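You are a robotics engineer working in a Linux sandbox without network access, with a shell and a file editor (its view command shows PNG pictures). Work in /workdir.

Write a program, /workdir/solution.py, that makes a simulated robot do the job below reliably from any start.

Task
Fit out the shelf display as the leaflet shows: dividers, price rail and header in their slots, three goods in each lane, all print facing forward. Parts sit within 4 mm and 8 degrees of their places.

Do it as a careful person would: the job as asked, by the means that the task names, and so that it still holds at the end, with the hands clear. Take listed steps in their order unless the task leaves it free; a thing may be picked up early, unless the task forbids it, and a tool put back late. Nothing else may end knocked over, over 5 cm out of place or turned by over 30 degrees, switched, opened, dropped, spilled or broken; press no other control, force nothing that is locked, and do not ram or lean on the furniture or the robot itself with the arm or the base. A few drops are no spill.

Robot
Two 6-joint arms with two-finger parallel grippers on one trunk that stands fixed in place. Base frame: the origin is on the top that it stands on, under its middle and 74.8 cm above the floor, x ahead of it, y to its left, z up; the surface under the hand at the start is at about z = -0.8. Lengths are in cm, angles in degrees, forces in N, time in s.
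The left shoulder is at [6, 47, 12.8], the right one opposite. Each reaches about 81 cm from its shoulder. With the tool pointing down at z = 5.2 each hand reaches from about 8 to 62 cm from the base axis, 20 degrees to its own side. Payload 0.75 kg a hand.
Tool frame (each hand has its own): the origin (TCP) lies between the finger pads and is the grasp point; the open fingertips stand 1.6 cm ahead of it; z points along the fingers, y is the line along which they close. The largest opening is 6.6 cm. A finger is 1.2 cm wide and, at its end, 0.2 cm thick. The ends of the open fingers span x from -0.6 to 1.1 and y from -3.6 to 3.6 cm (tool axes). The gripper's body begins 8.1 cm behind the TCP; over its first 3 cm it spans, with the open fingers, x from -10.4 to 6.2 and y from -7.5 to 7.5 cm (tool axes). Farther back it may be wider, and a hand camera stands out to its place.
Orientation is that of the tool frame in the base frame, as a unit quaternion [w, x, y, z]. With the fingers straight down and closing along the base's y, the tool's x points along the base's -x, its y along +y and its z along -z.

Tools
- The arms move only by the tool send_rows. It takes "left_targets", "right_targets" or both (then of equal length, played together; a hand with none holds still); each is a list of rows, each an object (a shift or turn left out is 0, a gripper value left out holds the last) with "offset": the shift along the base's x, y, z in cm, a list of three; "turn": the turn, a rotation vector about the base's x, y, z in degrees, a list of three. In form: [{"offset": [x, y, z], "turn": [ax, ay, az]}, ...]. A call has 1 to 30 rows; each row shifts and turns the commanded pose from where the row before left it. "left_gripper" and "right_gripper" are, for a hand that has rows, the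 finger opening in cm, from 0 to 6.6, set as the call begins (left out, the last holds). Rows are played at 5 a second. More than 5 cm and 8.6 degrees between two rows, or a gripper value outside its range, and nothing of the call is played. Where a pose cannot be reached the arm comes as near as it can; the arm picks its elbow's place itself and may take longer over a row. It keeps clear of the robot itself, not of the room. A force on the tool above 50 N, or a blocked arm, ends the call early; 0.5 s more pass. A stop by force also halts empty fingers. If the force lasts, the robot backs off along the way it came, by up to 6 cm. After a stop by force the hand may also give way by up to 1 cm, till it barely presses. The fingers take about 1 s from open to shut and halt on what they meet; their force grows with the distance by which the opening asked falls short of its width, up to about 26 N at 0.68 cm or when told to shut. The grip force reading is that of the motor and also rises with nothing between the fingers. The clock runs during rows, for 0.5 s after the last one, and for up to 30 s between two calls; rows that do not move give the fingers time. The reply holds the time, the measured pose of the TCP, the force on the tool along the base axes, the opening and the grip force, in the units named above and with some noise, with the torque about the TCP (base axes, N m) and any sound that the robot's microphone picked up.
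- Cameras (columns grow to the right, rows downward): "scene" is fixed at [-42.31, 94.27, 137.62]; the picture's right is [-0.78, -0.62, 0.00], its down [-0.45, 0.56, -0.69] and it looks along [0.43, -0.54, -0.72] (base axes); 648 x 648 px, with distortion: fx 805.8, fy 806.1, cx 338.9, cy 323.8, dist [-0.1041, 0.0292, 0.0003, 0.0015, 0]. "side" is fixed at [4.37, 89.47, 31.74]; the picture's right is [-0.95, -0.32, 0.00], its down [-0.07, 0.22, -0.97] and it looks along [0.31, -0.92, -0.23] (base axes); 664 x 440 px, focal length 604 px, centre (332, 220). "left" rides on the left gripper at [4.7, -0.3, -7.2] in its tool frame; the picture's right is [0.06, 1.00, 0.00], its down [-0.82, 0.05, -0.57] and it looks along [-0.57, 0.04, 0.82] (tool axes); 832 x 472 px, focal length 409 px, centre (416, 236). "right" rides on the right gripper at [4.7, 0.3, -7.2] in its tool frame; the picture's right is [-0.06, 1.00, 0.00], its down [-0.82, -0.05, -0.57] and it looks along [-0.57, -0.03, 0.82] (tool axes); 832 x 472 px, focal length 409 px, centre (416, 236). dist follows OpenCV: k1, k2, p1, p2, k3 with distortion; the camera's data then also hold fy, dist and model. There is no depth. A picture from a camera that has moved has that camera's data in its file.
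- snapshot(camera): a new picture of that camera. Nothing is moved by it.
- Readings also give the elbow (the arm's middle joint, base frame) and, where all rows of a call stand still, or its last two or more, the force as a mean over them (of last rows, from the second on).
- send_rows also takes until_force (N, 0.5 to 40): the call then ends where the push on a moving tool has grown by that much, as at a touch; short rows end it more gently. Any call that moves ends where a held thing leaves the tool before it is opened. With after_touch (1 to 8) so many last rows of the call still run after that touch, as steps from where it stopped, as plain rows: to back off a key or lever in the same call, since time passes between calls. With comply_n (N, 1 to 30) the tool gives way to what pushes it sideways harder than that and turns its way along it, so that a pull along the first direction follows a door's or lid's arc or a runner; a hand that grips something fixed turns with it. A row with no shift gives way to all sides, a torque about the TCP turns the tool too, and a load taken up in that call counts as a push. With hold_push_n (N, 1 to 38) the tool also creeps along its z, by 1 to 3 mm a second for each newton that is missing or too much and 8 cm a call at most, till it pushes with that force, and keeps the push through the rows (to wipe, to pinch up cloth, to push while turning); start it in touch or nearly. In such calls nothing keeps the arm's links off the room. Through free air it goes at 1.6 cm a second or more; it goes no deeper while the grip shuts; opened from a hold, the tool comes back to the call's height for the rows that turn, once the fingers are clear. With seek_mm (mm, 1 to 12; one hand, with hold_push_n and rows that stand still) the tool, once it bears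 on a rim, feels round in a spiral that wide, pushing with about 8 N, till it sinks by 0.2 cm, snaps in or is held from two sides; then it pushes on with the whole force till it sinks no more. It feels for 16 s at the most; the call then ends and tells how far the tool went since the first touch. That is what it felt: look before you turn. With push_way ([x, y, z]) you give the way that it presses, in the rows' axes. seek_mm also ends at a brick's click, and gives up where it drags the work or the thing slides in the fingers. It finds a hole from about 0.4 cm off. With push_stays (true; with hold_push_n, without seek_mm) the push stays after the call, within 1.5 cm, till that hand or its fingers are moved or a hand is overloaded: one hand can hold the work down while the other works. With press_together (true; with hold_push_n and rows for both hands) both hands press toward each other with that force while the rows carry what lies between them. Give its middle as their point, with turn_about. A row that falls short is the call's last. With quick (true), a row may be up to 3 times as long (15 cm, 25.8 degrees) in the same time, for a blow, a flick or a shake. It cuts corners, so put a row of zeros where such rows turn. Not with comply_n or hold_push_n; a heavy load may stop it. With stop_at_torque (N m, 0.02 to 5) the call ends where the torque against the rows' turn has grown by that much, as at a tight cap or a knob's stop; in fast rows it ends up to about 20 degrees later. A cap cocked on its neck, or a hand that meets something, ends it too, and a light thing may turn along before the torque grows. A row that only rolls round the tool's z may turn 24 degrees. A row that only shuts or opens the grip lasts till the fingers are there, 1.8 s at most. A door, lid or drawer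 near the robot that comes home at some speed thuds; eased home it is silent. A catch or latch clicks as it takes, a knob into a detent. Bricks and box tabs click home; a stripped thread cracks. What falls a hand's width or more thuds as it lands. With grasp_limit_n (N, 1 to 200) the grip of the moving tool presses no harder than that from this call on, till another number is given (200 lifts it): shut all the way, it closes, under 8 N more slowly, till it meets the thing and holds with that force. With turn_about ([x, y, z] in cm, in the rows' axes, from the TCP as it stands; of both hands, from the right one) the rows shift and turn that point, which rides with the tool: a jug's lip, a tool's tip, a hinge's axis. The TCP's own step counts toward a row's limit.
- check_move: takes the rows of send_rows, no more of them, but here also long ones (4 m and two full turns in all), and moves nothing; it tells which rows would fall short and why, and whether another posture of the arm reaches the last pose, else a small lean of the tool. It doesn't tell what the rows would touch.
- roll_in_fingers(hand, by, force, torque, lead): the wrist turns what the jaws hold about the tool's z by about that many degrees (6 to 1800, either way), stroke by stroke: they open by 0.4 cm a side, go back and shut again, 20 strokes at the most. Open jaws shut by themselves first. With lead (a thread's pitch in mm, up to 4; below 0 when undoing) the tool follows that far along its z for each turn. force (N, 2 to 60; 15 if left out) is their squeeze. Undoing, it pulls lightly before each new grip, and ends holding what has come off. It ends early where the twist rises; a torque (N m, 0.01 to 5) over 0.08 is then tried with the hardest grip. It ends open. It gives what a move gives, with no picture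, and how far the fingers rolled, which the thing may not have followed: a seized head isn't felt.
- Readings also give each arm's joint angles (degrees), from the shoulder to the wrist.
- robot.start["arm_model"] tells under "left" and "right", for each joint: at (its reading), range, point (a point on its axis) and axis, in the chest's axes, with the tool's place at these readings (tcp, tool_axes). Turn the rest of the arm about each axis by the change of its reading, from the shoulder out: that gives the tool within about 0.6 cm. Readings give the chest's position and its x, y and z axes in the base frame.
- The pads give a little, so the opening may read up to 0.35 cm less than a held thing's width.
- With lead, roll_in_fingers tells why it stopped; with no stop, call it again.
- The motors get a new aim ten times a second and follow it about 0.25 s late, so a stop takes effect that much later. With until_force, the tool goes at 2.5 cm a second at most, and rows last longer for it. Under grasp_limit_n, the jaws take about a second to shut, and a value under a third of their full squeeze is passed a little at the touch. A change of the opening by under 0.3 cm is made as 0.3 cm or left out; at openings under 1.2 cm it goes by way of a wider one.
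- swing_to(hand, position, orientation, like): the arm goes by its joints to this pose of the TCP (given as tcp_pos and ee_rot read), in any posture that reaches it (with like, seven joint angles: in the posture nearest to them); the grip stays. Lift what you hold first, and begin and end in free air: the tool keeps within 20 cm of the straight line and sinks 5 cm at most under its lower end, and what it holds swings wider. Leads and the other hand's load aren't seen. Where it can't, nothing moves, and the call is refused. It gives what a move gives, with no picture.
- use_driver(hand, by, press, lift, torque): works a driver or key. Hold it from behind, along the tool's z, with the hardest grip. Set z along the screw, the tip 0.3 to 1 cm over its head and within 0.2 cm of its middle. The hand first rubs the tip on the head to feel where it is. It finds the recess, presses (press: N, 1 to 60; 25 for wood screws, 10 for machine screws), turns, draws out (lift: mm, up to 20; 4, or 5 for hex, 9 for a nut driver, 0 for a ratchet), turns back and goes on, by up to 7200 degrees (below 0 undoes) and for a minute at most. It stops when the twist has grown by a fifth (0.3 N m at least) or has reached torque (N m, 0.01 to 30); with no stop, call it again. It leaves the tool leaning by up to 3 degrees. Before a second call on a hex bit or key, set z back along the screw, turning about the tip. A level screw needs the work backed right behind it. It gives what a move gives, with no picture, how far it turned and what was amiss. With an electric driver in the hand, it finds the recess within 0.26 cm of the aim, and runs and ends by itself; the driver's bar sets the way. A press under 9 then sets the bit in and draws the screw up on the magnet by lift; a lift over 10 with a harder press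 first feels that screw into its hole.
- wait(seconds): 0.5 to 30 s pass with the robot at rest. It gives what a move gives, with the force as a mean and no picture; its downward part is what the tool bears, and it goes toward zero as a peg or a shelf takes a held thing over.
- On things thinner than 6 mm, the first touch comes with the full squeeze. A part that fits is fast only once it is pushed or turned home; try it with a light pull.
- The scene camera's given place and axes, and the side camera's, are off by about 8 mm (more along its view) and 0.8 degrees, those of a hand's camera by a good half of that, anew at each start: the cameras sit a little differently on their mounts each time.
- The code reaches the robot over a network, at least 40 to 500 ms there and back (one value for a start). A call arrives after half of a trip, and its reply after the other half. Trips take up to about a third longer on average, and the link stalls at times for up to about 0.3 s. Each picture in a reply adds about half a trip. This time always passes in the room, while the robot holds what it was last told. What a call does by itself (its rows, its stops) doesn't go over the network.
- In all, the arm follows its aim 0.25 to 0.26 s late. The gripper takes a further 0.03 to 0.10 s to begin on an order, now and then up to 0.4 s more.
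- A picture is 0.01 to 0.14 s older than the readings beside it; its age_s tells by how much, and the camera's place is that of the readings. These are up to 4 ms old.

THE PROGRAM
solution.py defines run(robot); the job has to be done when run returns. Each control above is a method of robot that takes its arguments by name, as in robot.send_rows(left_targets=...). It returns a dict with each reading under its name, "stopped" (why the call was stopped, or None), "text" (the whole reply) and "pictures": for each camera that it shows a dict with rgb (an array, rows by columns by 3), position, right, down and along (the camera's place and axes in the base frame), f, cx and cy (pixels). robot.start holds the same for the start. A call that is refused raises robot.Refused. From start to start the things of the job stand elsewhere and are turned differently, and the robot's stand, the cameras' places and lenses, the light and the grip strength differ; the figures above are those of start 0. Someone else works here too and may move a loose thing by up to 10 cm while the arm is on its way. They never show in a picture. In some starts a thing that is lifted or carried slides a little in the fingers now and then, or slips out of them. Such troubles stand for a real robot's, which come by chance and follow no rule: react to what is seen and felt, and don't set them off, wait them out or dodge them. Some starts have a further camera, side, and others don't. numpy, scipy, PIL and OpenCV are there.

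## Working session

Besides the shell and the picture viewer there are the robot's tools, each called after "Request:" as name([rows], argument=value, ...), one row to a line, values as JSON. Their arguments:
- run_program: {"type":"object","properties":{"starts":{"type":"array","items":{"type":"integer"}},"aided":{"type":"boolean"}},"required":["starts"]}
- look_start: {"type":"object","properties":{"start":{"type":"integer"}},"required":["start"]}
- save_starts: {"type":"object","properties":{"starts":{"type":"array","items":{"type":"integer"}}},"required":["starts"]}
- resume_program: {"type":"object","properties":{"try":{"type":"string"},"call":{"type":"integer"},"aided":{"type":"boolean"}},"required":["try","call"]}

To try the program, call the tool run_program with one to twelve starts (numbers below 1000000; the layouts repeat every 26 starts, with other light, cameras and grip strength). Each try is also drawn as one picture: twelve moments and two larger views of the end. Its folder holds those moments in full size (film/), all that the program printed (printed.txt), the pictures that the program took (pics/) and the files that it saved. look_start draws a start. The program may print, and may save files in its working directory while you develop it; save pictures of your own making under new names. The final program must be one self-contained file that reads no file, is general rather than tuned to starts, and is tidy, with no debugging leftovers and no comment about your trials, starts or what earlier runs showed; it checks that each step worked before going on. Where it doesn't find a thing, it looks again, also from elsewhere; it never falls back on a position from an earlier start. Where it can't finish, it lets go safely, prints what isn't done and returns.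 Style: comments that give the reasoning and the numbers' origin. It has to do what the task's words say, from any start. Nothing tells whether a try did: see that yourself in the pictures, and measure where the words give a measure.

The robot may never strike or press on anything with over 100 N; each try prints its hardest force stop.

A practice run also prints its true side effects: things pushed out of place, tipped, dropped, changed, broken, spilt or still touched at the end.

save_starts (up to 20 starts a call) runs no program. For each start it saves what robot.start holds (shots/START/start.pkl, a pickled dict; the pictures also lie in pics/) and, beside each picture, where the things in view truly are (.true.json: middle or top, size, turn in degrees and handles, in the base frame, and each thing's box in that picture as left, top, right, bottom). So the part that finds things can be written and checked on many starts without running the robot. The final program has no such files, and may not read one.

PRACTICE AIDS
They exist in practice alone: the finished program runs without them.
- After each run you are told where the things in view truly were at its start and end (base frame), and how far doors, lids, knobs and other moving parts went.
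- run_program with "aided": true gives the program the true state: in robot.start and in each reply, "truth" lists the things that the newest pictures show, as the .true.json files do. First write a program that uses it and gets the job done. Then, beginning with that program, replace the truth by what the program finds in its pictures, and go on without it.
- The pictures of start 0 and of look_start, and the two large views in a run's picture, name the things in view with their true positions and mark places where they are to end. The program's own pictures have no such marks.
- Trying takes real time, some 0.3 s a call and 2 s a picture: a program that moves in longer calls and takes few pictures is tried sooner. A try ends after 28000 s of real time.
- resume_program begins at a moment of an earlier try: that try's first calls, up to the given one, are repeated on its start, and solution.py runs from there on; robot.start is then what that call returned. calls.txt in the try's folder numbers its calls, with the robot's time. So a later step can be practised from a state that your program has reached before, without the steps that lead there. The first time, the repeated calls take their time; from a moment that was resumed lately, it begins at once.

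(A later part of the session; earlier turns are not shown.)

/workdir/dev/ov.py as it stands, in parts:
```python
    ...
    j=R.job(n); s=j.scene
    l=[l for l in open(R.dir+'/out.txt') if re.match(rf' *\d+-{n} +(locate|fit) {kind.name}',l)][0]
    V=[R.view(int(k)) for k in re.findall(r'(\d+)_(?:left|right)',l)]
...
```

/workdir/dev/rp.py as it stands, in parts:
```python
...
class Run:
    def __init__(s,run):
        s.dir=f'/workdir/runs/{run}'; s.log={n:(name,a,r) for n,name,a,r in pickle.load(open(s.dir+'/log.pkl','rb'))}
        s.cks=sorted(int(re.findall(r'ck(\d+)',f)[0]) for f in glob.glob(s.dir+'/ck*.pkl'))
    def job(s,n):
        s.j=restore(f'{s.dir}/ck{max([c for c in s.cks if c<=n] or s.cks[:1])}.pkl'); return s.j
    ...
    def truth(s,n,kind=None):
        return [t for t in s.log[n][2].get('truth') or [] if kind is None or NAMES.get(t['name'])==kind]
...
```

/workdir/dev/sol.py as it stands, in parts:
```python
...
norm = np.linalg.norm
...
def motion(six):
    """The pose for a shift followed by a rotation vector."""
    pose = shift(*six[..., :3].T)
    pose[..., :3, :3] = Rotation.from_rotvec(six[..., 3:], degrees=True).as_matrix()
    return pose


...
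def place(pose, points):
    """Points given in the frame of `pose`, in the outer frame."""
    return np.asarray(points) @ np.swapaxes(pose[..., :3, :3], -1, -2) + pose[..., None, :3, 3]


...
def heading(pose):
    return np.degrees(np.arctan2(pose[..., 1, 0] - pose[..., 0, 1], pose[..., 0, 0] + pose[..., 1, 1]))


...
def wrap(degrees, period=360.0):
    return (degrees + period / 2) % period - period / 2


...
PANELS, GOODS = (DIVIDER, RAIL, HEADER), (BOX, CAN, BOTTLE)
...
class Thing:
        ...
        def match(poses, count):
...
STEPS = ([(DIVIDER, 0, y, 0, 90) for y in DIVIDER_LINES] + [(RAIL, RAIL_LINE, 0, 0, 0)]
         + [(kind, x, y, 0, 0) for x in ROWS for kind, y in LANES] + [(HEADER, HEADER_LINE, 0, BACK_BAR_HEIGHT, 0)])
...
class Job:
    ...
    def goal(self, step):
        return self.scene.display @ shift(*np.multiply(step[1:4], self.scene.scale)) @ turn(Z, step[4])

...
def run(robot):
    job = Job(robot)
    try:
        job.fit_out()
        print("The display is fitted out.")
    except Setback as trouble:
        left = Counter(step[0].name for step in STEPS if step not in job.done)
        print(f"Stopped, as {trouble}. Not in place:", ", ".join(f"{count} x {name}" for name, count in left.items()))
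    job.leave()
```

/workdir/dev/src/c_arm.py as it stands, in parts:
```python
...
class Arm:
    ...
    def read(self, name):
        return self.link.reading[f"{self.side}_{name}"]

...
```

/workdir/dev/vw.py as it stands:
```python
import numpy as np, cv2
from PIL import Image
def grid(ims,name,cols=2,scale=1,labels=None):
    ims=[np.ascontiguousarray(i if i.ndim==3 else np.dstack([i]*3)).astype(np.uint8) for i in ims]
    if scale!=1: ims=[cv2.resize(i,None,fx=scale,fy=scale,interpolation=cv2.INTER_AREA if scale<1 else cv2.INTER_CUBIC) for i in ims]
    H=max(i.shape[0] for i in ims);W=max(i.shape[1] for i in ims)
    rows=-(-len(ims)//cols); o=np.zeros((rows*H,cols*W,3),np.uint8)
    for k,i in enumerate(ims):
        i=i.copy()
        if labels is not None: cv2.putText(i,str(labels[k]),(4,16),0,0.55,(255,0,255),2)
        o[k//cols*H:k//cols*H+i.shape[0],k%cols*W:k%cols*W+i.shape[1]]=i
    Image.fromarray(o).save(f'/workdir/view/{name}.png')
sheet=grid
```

Request:
run_program(starts=[1,2,3,4,5,6,8,23], aided=true)

```text
start 1: the program ran to its end; ended at 2118 s after 886 calls; force stops 0; side effects: none; picture: runs/025_start1/film.png
truly, at the start (base frame, cm): shelf divider middle [28.9, 31.4, 2.8], turned 1.0 degrees; shelf divider middle [28.9, 27.6, 2.8], turned 1.0 degrees; shelf divider middle [29.0, 23.8, 2.8], turned 1.0 degrees; shelf divider middle [29.0, 20.0, 2.8], turned 1.0 degrees; price rail middle [41.7, 25.9, 1.8], turned -89.0 degrees; header board middle [46.2, 26.0, 9.5], turned -89.0 degrees; dish soap bottle middle [31.2, -23.0, 6.2], turned -157.0 degrees; dish soap bottle middle [21.8, -47.0, 6.2], turned -27.0 degrees; dish soap bottle middle [46.4, -18.1, 6.2], turned 92.0 degrees; scouring powder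 can middle [22.4, 4.5, 5.1], turned 48.0 degrees; scouring powder can middle [34.0, -34.1, 5.1], turned -90.0 degrees; scouring powder can middle [53.4, -32.7, 5.1], turned 176.0 degrees; soap pad box middle [29.4, -42.0, 4.2], turned -173.0 degrees; soap pad box middle [17.4, -31.4, 4.2], turned -97.0 degrees; soap pad box middle [42.8, -41.6, 4.2], turned -166.0 degrees; leaflet middle [60.0, -5.8, 12.4], turned -89.0 degrees
truly, at the end (base frame, cm): shelf divider middle [34.7, 6.2, 2.8], turned 1.0 degrees; shelf divider middle [34.9, 0.0, 2.8], turned 1.0 degrees; shelf divider middle [35.0, -12.6, 2.8], turned 1.0 degrees; shelf divider middle [35.0, -6.3, 2.8], turned 1.0 degrees; price rail middle [27.1, -3.3, 1.8], turned -89.0 degrees; header board middle [43.2, -3.1, 9.5], turned -89.0 degrees; dish soap bottle middle [39.6, 3.3, 7.7], turned -89.0 degrees; dish soap bottle middle [29.9, 3.1, 7.7], turned -88.0 degrees; dish soap bottle middle [34.9, 3.0, 7.7], turned -88.0 degrees; scouring powder can middle [30.2, -3.2, 6.7], turned -89.0 degrees; scouring powder can middle [39.6, -3.1, 6.7], turned -89.0 degrees; scouring powder can middle [34.9, -3.1, 6.7], turned -89.0 degrees; soap pad box middle [35.1, -9.5, 5.7], turned -89.0 degrees; soap pad box middle [30.3, -9.4, 5.7], turned -89.0 degrees; soap pad box middle [40.0, -9.3, 5.7], turned -89.0 degrees; leaflet middle [60.0, -5.8, 12.4], turned -89.0 degrees

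start 2: the program ran to its end; ended at 1479 s after 690 calls; force stops 0; side effects: none; picture: runs/025_start2/film.png
truly, at the start (base frame, cm): shelf divider middle [33.5, 27.6, 2.7], turned -1.0 degrees; shelf divider middle [33.4, 23.8, 2.7], turned -1.0 degrees; shelf divider middle [33.3, 20.0, 2.7], turned -1.0 degrees; shelf divider middle [33.3, 16.2, 2.7], turned -1.0 degrees; price rail middle [46.1, 21.6, 1.7], turned -91.0 degrees; header board middle [50.6, 21.6, 9.4], turned -91.0 degrees; dish soap bottle middle [16.5, -5.7, 6.1], turned -24.0 degrees; dish soap bottle middle [40.0, -55.4, 6.1], turned -110.0 degrees; dish soap bottle middle [29.1, -56.2, 6.1], turned -100.0 degrees; scouring powder can middle [39.1, -30.4, 5.0], turned 133.0 degrees; scouring powder can middle [13.6, -21.3, 5.0], turned 179.0 degrees; scouring powder can middle [24.7, -14.7, 5.0], turned 71.0 degrees; soap pad box middle [24.9, -30.7, 4.1], turned -27.0 degrees; soap pad box middle [48.2, -30.6, 4.1], turned 77.0 degrees; soap pad box middle [41.4, -38.2, 4.1], turned -112.0 degrees; leaflet middle [63.3, -10.7, 13.5], turned -91.0 degrees
truly, at the end (base frame, cm): shelf divider middle [38.5, 2.1, 2.7], turned -1.0 degrees; shelf divider middle [38.4, -4.1, 2.7], turned -1.0 degrees; shelf divider middle [38.3, -10.3, 2.7], turned -1.0 degrees; shelf divider middle [38.2, -16.6, 2.7], turned -1.0 degrees; price rail middle [30.7, -7.1, 1.7], turned -91.0 degrees; header board middle [46.4, -7.4, 9.4], turned -91.0 degrees; dish soap bottle middle [43.2, -0.9, 7.6], turned -92.0 degrees; dish soap bottle middle [38.5, -1.0, 7.6], turned -92.0 degrees; dish soap bottle middle [33.7, -0.9, 7.6], turned -92.0 degrees; scouring powder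 can middle [38.3, -7.2, 6.5], turned -90.0 degrees; scouring powder can middle [33.5, -7.2, 6.5], turned -91.0 degrees; scouring powder can middle [43.1, -7.2, 6.5], turned -91.0 degrees; soap pad box middle [33.3, -13.3, 5.6], turned -91.0 degrees; soap pad box middle [38.2, -13.3, 5.6], turned -91.0 degrees; soap pad box middle [43.2, -13.5, 5.6], turned -91.0 degrees; leaflet middle [63.3, -10.7, 13.5], turned -91.0 degrees

start 3: the program ran to its end; ended at 206 s after 29 calls; force stops 0; side effects: none; picture: runs/025_start3/film.png
truly, at the start (base frame, cm): shelf divider middle [25.9, 37.6, 3.5], turned 5.0 degrees; shelf divider middle [26.2, 33.5, 3.5], turned 5.0 degrees; shelf divider middle [26.6, 29.4, 3.5], turned 5.0 degrees; shelf divider middle [26.9, 25.2, 3.5], turned 5.0 degrees; price rail middle [38.9, 32.5, 2.3], turned -85.0 degrees; header board middle [43.8, 32.9, 10.8], turned -85.0 degrees; dish soap bottle middle [30.1, -39.7, 7.2], turned 22.0 degrees; dish soap bottle middle [18.6, -32.7, 7.2], turned 168.0 degrees; dish soap bottle middle [25.1, -23.5, 7.2], turned -139.0 degrees; scouring powder can middle [12.8, -2.8, 6.0], turned 63.0 degrees; scouring powder can middle [35.0, -18.1, 6.0], turned 138.0 degrees; scouring powder can middle [44.6, -17.6, 6.0], turned 58.0 degrees; soap pad box middle [43.4, -39.8, 5.0], turned -13.0 degrees; soap pad box middle [20.1, -14.4, 5.0], turned 56.0 degrees; soap pad box middle [52.7, -33.8, 5.0], turned -7.0 degrees; leaflet middle [59.5, 2.1, 12.9], turned -85.0 degrees
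truly, at the end (base frame, cm): shelf divider middle [25.9, 37.6, 3.5], turned 5.0 degrees; shelf divider middle [26.2, 33.5, 3.5], turned 5.0 degrees; shelf divider middle [26.6, 29.4, 3.5], turned 5.0 degrees; shelf divider middle [26.9, 25.2, 3.5], turned 5.0 degrees; price rail middle [38.9, 32.5, 2.3], turned -85.0 degrees; header board middle [43.8, 32.9, 10.8], turned -85.0 degrees; dish soap bottle middle [30.1, -39.7, 7.2], turned 22.0 degrees; dish soap bottle middle [18.6, -32.7, 7.2], turned 168.0 degrees; dish soap bottle middle [25.1, -23.5, 7.2], turned -139.0 degrees; scouring powder can middle [12.8, -2.8, 6.0], turned 63.0 degrees; scouring powder can middle [35.0, -18.1, 6.0], turned 138.0 degrees; scouring powder can middle [44.6, -17.6, 6.0], turned 58.0 degrees; soap pad box middle [43.4, -39.8, 5.0], turned -13.0 degrees; soap pad box middle [20.1, -14.4, 5.0], turned 56.0 degrees; soap pad box middle [52.7, -33.8, 5.0], turned -7.0 degrees

start 4: the program ran to its end; ended at 2152 s after 908 calls; force stops 0; side effects: none; picture: runs/025_start4/film.png
truly, at the start (base frame, cm): shelf divider middle [31.4, 35.5, 3.0], turned 3.0 degrees; shelf divider middle [31.6, 31.4, 3.0], turned 3.0 degrees; shelf divider middle [31.8, 27.4, 3.0], turned 3.0 degrees; shelf divider middle [32.1, 23.3, 3.0], turned 3.0 degrees; price rail middle [44.3, 30.1, 1.9], turned -87.0 degrees; header board middle [49.1, 30.4, 10.1], turned -87.0 degrees; dish soap bottle middle [37.7, -31.8, 6.6], turned -73.0 degrees; dish soap bottle middle [26.8, -31.3, 6.6], turned 154.0 degrees; dish soap bottle middle [45.9, -15.6, 6.6], turned 22.0 degrees; scouring powder can middle [16.1, 7.0, 5.5], turned -178.0 degrees; scouring powder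 can middle [22.4, -2.6, 5.5], turned -108.0 degrees; scouring powder can middle [46.3, -23.7, 5.5], turned 46.0 degrees; soap pad box middle [17.0, -22.8, 4.4], turned -56.0 degrees; soap pad box middle [33.8, -20.4, 4.4], turned -111.0 degrees; soap pad box middle [58.8, -38.2, 4.4], turned 65.0 degrees; leaflet middle [64.3, 2.1, 13.1], turned -87.0 degrees
truly, at the end (base frame, cm): shelf divider middle [38.3, 10.8, 3.0], turned 3.0 degrees; shelf divider middle [38.8, 4.1, 3.0], turned 3.0 degrees; shelf divider middle [39.5, -9.2, 3.0], turned 3.0 degrees; shelf divider middle [39.1, -2.6, 3.0], turned 3.0 degrees; price rail middle [30.7, 0.3, 1.9], turned -87.0 degrees; header board middle [47.3, 1.2, 10.1], turned -87.0 degrees; dish soap bottle middle [43.7, 7.8, 8.2], turned -86.0 degrees; dish soap bottle middle [38.6, 7.4, 8.2], turned -87.0 degrees; dish soap bottle middle [33.4, 7.1, 8.2], turned -88.0 degrees; scouring powder can middle [38.8, 0.8, 7.1], turned -87.0 degrees; scouring powder can middle [44.1, 1.2, 7.1], turned -87.0 degrees; scouring powder can middle [33.5, 0.5, 7.1], turned -89.0 degrees; soap pad box middle [34.0, -6.1, 6.1], turned -86.0 degrees; soap pad box middle [44.5, -5.7, 6.1], turned -87.0 degrees; soap pad box middle [39.3, -5.9, 6.1], turned -87.0 degrees

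start 5: the program ran to its end; ended at 2666 s after 1101 calls; force stops 0; side effects: none; picture: runs/025_start5/film.png
truly, at the start (base frame, cm): shelf divider middle [26.2, 33.3, 3.5], turned 2.0 degrees; shelf divider middle [26.4, 29.0, 3.5], turned 2.0 degrees; shelf divider middle [26.5, 24.7, 3.5], turned 2.0 degrees; shelf divider middle [26.7, 20.4, 3.5], turned 2.0 degrees; price rail middle [38.9, 27.3, 2.4], turned -88.0 degrees; header board middle [44.0, 27.5, 11.1], turned -88.0 degrees; dish soap bottle middle [58.5, -34.0, 7.4], turned 180.0 degrees; dish soap bottle middle [13.2, -22.6, 7.4], turned 136.0 degrees; dish soap bottle middle [25.2, -47.8, 7.4], turned 8.0 degrees; scouring powder can middle [10.5, -7.5, 6.2], turned -97.0 degrees; scouring powder can middle [20.1, -36.6, 6.2], turned -11.0 degrees; scouring powder can middle [39.7, -31.1, 6.2], turned 77.0 degrees; soap pad box middle [37.5, -21.7, 5.1], turned -77.0 degrees; soap pad box middle [30.6, -36.6, 5.1], turned -124.0 degrees; soap pad box middle [42.1, -42.5, 5.1], turned 77.0 degrees; leaflet middle [58.1, -5.1, 13.5], turned -89.0 degrees
truly, at the end (base frame, cm): shelf divider middle [32.6, 8.7, 3.5], turned 2.0 degrees; shelf divider middle [32.9, 1.6, 3.5], turned 2.0 degrees; shelf divider middle [33.4, -12.6, 3.5], turned 2.0 degrees; shelf divider middle [33.1, -5.5, 3.5], turned 2.0 degrees; price rail middle [24.3, -2.2, 2.4], turned -88.0 degrees; header board middle [44.0, 27.5, 11.1], turned -88.0 degrees; dish soap bottle middle [27.2, 4.9, 9.1], turned -88.0 degrees; dish soap bottle middle [38.3, 5.3, 9.1], turned -86.0 degrees; dish soap bottle middle [32.8, 5.1, 9.1], turned -88.0 degrees; scouring powder can middle [12.7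, -14.5, 6.2], turned -125.0 degrees; scouring powder can middle [38.4, -1.8, 7.9], turned -88.0 degrees; scouring powder can middle [33.1, -1.9, 7.9], turned -88.0 degrees; soap pad box middle [39.0, -8.8, 6.8], turned -89.0 degrees; soap pad box middle [34.1, -8.9, 6.8], turned -88.0 degrees; soap pad box middle [27.6, -9.3, 6.8], turned -88.0 degrees; leaflet middle [58.1, -5.1, 13.5], turned -89.0 degrees

start 6: the program ran to its end; ended at 1607 s after 739 calls; force stops 0; side effects: none; picture: runs/025_start6/film.png
truly, at the start (base frame, cm): shelf divider middle [32.0, 27.0, 3.2], turned -5.0 degrees; shelf divider middle [31.6, 22.9, 3.2], turned -5.0 degrees; shelf divider middle [31.3, 18.8, 3.2], turned -5.0 degrees; shelf divider middle [30.9, 14.6, 3.2], turned -5.0 degrees; price rail middle [43.9, 19.8, 2.1], turned -95.0 degrees; header board middle [48.9, 19.4, 10.6], turned -95.0 degrees; dish soap bottle middle [31.7, -42.7, 6.9], turned -51.0 degrees; dish soap bottle middle [23.0, -37.9, 6.9], turned -161.0 degrees; dish soap bottle middle [27.7, -27.9, 6.9], turned 81.0 degrees; scouring powder can middle [18.2, -15.2, 5.8], turned 107.0 degrees; scouring powder can middle [30.2, -54.2, 5.8], turned -112.0 degrees; scouring powder can middle [36.3, -34.3, 5.8], turned -54.0 degrees; soap pad box middle [10.6, -27.8, 4.7], turned -88.0 degrees; soap pad box middle [17.3, -56.5, 4.7], turned 62.0 degrees; soap pad box middle [44.8, -52.3, 4.7], turned 11.0 degrees; leaflet middle [55.9, -16.4, 12.0], turned -90.0 degrees
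truly, at the end (base frame, cm): shelf divider middle [35.4, 1.7, 3.2], turned -5.0 degrees; shelf divider middle [34.8, -5.1, 3.2], turned -5.0 degrees; shelf divider middle [33.7, -18.7, 3.2], turned -5.0 degrees; shelf divider middle [34.2, -12.0, 3.2], turned -5.0 degrees; price rail middle [26.1, -7.8, 2.1], turned -95.0 degrees; header board middle [43.3, -9.3, 10.6], turned -95.0 degrees; dish soap bottle middle [29.9, -1.2, 8.6], turned -93.0 degrees; dish soap bottle middle [35.0, -1.6, 8.6], turned -94.0 degrees; dish soap bottle middle [40.4, -2.2, 8.6], turned -93.0 degrees; scouring powder can middle [29.3, -8.0, 7.4], turned -93.0 degrees; scouring powder can middle [34.5, -8.6, 7.4], turned -95.0 degrees; scouring powder can middle [39.8, -8.9, 7.4], turned -96.0 degrees; soap pad box middle [39.0, -15.9, 6.4], turned -95.0 degrees; soap pad box middle [28.5, -14.9, 6.4], turned -95.0 degrees; soap pad box middle [33.9, -15.4, 6.4], turned -95.0 degrees; leaflet middle [55.9, -16.4, 12.0], turned -90.0 degrees

start 8: the program ran to its end; ended at 3057 s after 1228 calls; force stops 0; side effects: none; picture: runs/025_start8/film.png
truly, at the start (base frame, cm): shelf divider middle [23.0, 34.4, 2.5], turned 11.0 degrees; shelf divider middle [23.7, 30.7, 2.5], turned 11.0 degrees; shelf divider middle [24.4, 27.0, 2.5], turned 11.0 degrees; shelf divider middle [25.2, 23.2, 2.5], turned 11.0 degrees; price rail middle [36.6, 31.2, 1.4], turned -79.0 degrees; header board middle [41.1, 32.1, 9.2], turned -79.0 degrees; dish soap bottle middle [40.4, -16.6, 5.8], turned -95.0 degrees; dish soap bottle middle [48.5, -47.8, 5.8], turned 52.0 degrees; dish soap bottle middle [32.7, -27.6, 5.8], turned 25.0 degrees; scouring powder can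 middle [11.7, -19.5, 4.8], turned -175.0 degrees; scouring powder can middle [22.7, -19.7, 4.8], turned 168.0 degrees; scouring powder can middle [17.9, -8.6, 4.8], turned 151.0 degrees; soap pad box middle [60.5, -26.1, 3.8], turned -79.0 degrees; soap pad box middle [30.8, -20.2, 3.8], turned -35.0 degrees; soap pad box middle [40.2, -26.2, 3.8], turned 63.0 degrees; leaflet middle [60.1, 3.2, 13.4], turned -79.0 degrees
truly, at the end (base frame, cm): shelf divider middle [33.2, 10.6, 2.5], turned 11.0 degrees; shelf divider middle [34.4, 4.4, 2.5], turned 11.0 degrees; shelf divider middle [35.6, -1.6, 2.5], turned 11.0 degrees; shelf divider middle [36.6, -7.6, 2.5], turned 11.0 degrees; price rail middle [27.4, 0.0, 1.4], turned -79.0 degrees; header board middle [41.1, 32.1, 9.2], turned -79.0 degrees; dish soap bottle middle [40.4, -16.6, 5.8], turned -95.0 degrees; dish soap bottle middle [48.5, -47.8, 5.8], turned 52.0 degrees; dish soap bottle middle [38.7, 8.6, 7.4], turned -78.0 degrees; scouring powder can middle [11.7, -19.5, 4.8], turned -175.0 degrees; scouring powder can middle [39.7, 2.3, 6.3], turned -75.0 degrees; scouring powder can middle [17.9, -8.6, 4.8], turned 151.0 degrees; soap pad box middle [60.5, -26.1, 3.8], turned -79.0 degrees; soap pad box middle [34.6, -14.6, 2.4], turned 101.0 degrees; soap pad box middle [41.0, -3.7, 5.4], turned -79.0 degrees

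start 23: the program ran to its end; ended at 1999 s after 834 calls; force stops 0; side effects: none; picture: runs/025_start23/film.png
truly, at the start (base frame, cm): shelf divider middle [31.0, 36.4, 2.4], turned 3.0 degrees; shelf divider middle [31.3, 32.7, 2.4], turned 3.0 degrees; shelf divider middle [31.5, 29.0, 2.4], turned 3.0 degrees; shelf divider middle [31.7, 25.3, 2.4], turned 3.0 degrees; price rail middle [44.1, 31.6, 1.4], turned -87.0 degrees; header board middle [48.6, 31.9, 8.9], turned -87.0 degrees; dish soap bottle middle [24.7, -44.9, 5.7], turned -74.0 degrees; dish soap bottle middle [9.6, -9.6, 5.7], turned -128.0 degrees; dish soap bottle middle [42.5, -35.7, 5.7], turned 44.0 degrees; scouring powder can middle [21.4, -8.8, 4.7], turned 115.0 degrees; scouring powder can middle [59.7, -32.4, 4.7], turned 157.0 degrees; scouring powder can middle [42.8, -23.7, 4.7], turned 121.0 degrees; soap pad box middle [21.5, 9.0, 3.8], turned -174.0 degrees; soap pad box middle [34.0, -15.2, 3.8], turned 61.0 degrees; soap pad box middle [30.8, -33.6, 3.8], turned 68.0 degrees; leaflet middle [62.5, -1.6, 11.9], turned -84.0 degrees
truly, at the end (base frame, cm): shelf divider middle [38.0, 11.4, 2.4], turned 3.0 degrees; shelf divider middle [38.4, 5.3, 2.4], turned 3.0 degrees; shelf divider middle [38.8, -0.8, 2.4], turned 3.0 degrees; shelf divider middle [39.2, -6.8, 2.4], turned 3.0 degrees; price rail middle [31.1, 1.9, 1.4], turned -87.0 degrees; header board middle [46.7, 2.7, 8.9], turned -87.0 degrees; dish soap bottle middle [33.5, 8.0, 7.2], turned -86.0 degrees; dish soap bottle middle [43.0, 8.6, 7.2], turned -87.0 degrees; dish soap bottle middle [38.2, 8.2, 7.2], turned -87.0 degrees; scouring powder can middle [38.4, 2.2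, 6.2], turned -86.0 degrees; scouring powder can middle [33.9, 1.9, 6.2], turned -86.0 degrees; scouring powder can middle [43.5, 2.6, 6.2], turned -86.0 degrees; soap pad box middle [34.1, -4.0, 5.2], turned -86.0 degrees; soap pad box middle [39.6, -3.8, 5.2], turned -88.0 degrees; soap pad box middle [43.8, -3.6, 5.2], turned -88.0 degrees
```

```bash
cd /workdir/dev; ls ../runs/025_start1 | grep -v '^ck' | tr '\n' ' '; cat > jd.py <<'EOF'
"""jd.py PREFIX: judge runs by the truth in their logs (aided), list setbacks"""
from rp import *
import collections
for d in sorted(glob.glob(f'/workdir/runs/{sys.argv[1]}_*'),key=lambda d:int(d.split('start')[-1].split('_')[0])):
    if not os.path.exists(d+'/log.pkl'): print(d,'no log'); continue
    R=Run(os.path.basename(d)); out=open(d+'/out.txt').read(); s=''
    if R.cks and 'fitted out' in out and R.log[max(R.log)][2].get('truth') is not None:
        j=R.job(9999); S=j.scene; P=[];Q=[];A=[];K=[]
        for st in STEPS:
            g=j.goal(st); c=place(g,[[0,0,(st[0].bottom+st[0].height)/2*S.scale]])[0]
            for n in sorted(R.log,reverse=True):
                T=[t for t in R.truth(n,st[0].name) if norm(c-t['centre'])<2.2]
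                if T: break
            P.append(c);Q.append(T[0]['centre']);A.append(max(abs(wrap(T[0]['yaw']+90-heading(g))),T[0]['tilt'])); K.append(st[0])
        P=np.array(P);Q=np.array(Q); pan=np.array([k in PANELS for k in K])
        G=motion(least_squares(lambda x:((place(motion(x),P)-Q)*np.where(pan[:,None],1,[0,0,1])).ravel(),np.zeros(6),loss='cauchy',f_scale=.07).x)
        E=norm(place(G,P)-Q,axis=1); k=np.argsort(-E)[:3]
        s='worst '+' '.join(f'{K[i].name[:3]}{i}:{E[i]:.2f}' for i in k)+f' ang {max(A):.0f}({K[int(np.argmax(A))].name[:3]})'
    notes=collections.Counter(); first={}
    for n,(name,a,r) in R.log.items():
        for l in r['text'].split('\n'):
            if l and not re.match(r'(t:|left_|right_|chest|.*joints allow|taken|hardest|stops so|heard: .*click)',l):
                k=re.sub(r'.*\(row \d+: |; short.*|; the comm.*|stopped in row \d+','',l)[:80]; notes[k]+=1; first.setdefault(k,n)
    sb=collections.defaultdict(list)
    for n,w in re.findall(r'^SETBACK (\d+) (.{0,60})',out,re.M): sb[w].append(int(n))
    print('==',os.path.basename(d),'DONE' if 'fitted out' in out else 'CRASH' if 'Traceback' in out else 'FAIL',s,re.findall(r'^calls \d+',out,re.M))
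    for w,n in sb.items(): print('    SB',w,n[:4],len(n) if len(n)>4 else '')
    for w,n in notes.items(): print('    note',first[w],w,n)
EOF
python3 jd.py 025
```

```text
calls.txt film film.png log.pkl out.txt own pics printed.txt solution.py == 025_start1 DONE worst hea14:0.24 box11:0.21 bot6:0.18 ang 2(hea) ['calls 886']
== 025_start2 DONE worst bot6:0.21 box8:0.19 can7:0.17 ang 1(bot) ['calls 690']
    SB something holds the right hand up [149] 
== 025_start3 FAIL  ['calls 29']
    SB the right camera does not find the display's base [6, 14, 20] 
    SB the right arm finds no free way [26, 27, 28] 
== 025_start4 DONE worst hea14:0.26 can13:0.22 box11:0.16 ang 2(can) ['calls 908']
    SB a box has moved [631] 
    SB the left arm stopped: stopped in row 8 (left hand): the held [728] 
    SB a bottle is not where it was [737] 
    SB something holds the left hand up [833, 898] 
    note 728  (left hand): the held thing left the tool 1
== 025_start5 FAIL  ['calls 1101']
    SB not found: 1 x bottle [91] 
    SB the box has swivelled in the fingers [752] 
    SB the left arm stopped: stopped in row 5 (left hand): the held [849] 
    SB a bottle is not where it was [859] 
    SB the right arm stopped: stopped in row 7 (right hand): the he [998] 
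    SB a can is not where it was [1011] 
    note 849  (left hand): the held thing left the tool 1
    note 998 heard: thud 1
    note 998  (right hand): the held thing left the tool 1
== 025_start6 DONE worst box5:0.25 bot9:0.15 box11:0.13 ang 3(bot) ['calls 739']
== 025_start8 FAIL  ['calls 1228']
    SB the right arm stopped: stopped in row 12 (right hand): the h [422] 
    SB a box is not where it was [431, 674, 971] 
    SB not found: 1 x box [498, 564, 630, 734] 11
    note 422  (right hand): the held thing left the tool 1
== 025_start23 DONE worst box8:0.61 hea14:0.25 can10:0.22 ang 2(hea) ['calls 834']
    SB the box has swivelled in the fingers [636] 
```

```bash
cd /workdir/dev; wc -l src/*.py; ls; ls ../runs | tail -30; df -h /workdir | tail -1
```

```text
   139 src/a_geom.py
    80 src/b_solid.py
   280 src/c_arm.py
   138 src/d_view.py
   201 src/e_calib.py
   300 src/f_things.py
    70 src/g_scene.py
   151 src/h_move.py
   191 src/i_find.py
   145 src/j_plan.py
   194 src/k_work.py
   143 src/l_job.py
  2032 total
__pycache__
aims.py
avg.py
ba.py
base0.py
build.py
calfit.py
calx.py
calx2.py
calx3.py
cam.py
cols.py
devtools.py
ed.py
errm.py
ev.py
fing.py
grip.py
gripviews.pkl
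h1.txt
h2.txt
harvest.py
jd.py
kin.py
lay.py
lg.py
m_a.py
m_all.py
m_b.py
m_cal.py
m_sign.py
m_survey.py
m_x.py
o.sh
o1
o2
off.py
ov.py
pv.py
rect.py
resume.txt
room.py
rp.py
scan.sh
seg.sh
servo.py
sheet.py
shim.py
sol.py
sol022.py
src
sv.py
sv2.py
sv3.py
sv4.py
t1.py
t10.py
t11.py
t12.py
t13.py
t14.py
t15.py
t16.py
t17.py
t18.py
t19.py
t2.py
t20.py
t21.py
t22.py
t23.py
t24.py
t3.py
t4.py
t5.py
t6.py
t7.py
t8.py
t9.py
tcal.py
tfit.py
tl.py
truths.py
tx.py
unwrap_bottle.npy
unwrap_can.npy
vw.py
013_start9
014_start0
014_start3
015_start0
016_start0
017_start0
018_start17
018_start3
018_start9
022_start0
022_start17
022_start21
022_start3
022_start7
022_start9
023_start0
023_start1
023_start2
023_start3
024_start2
024_start3
024_start9
025_start1
025_start2
025_start23
025_start3
025_start4
025_start5
025_start6
025_start8
/dev/vda        252G  5.7G   76G   7% /
```

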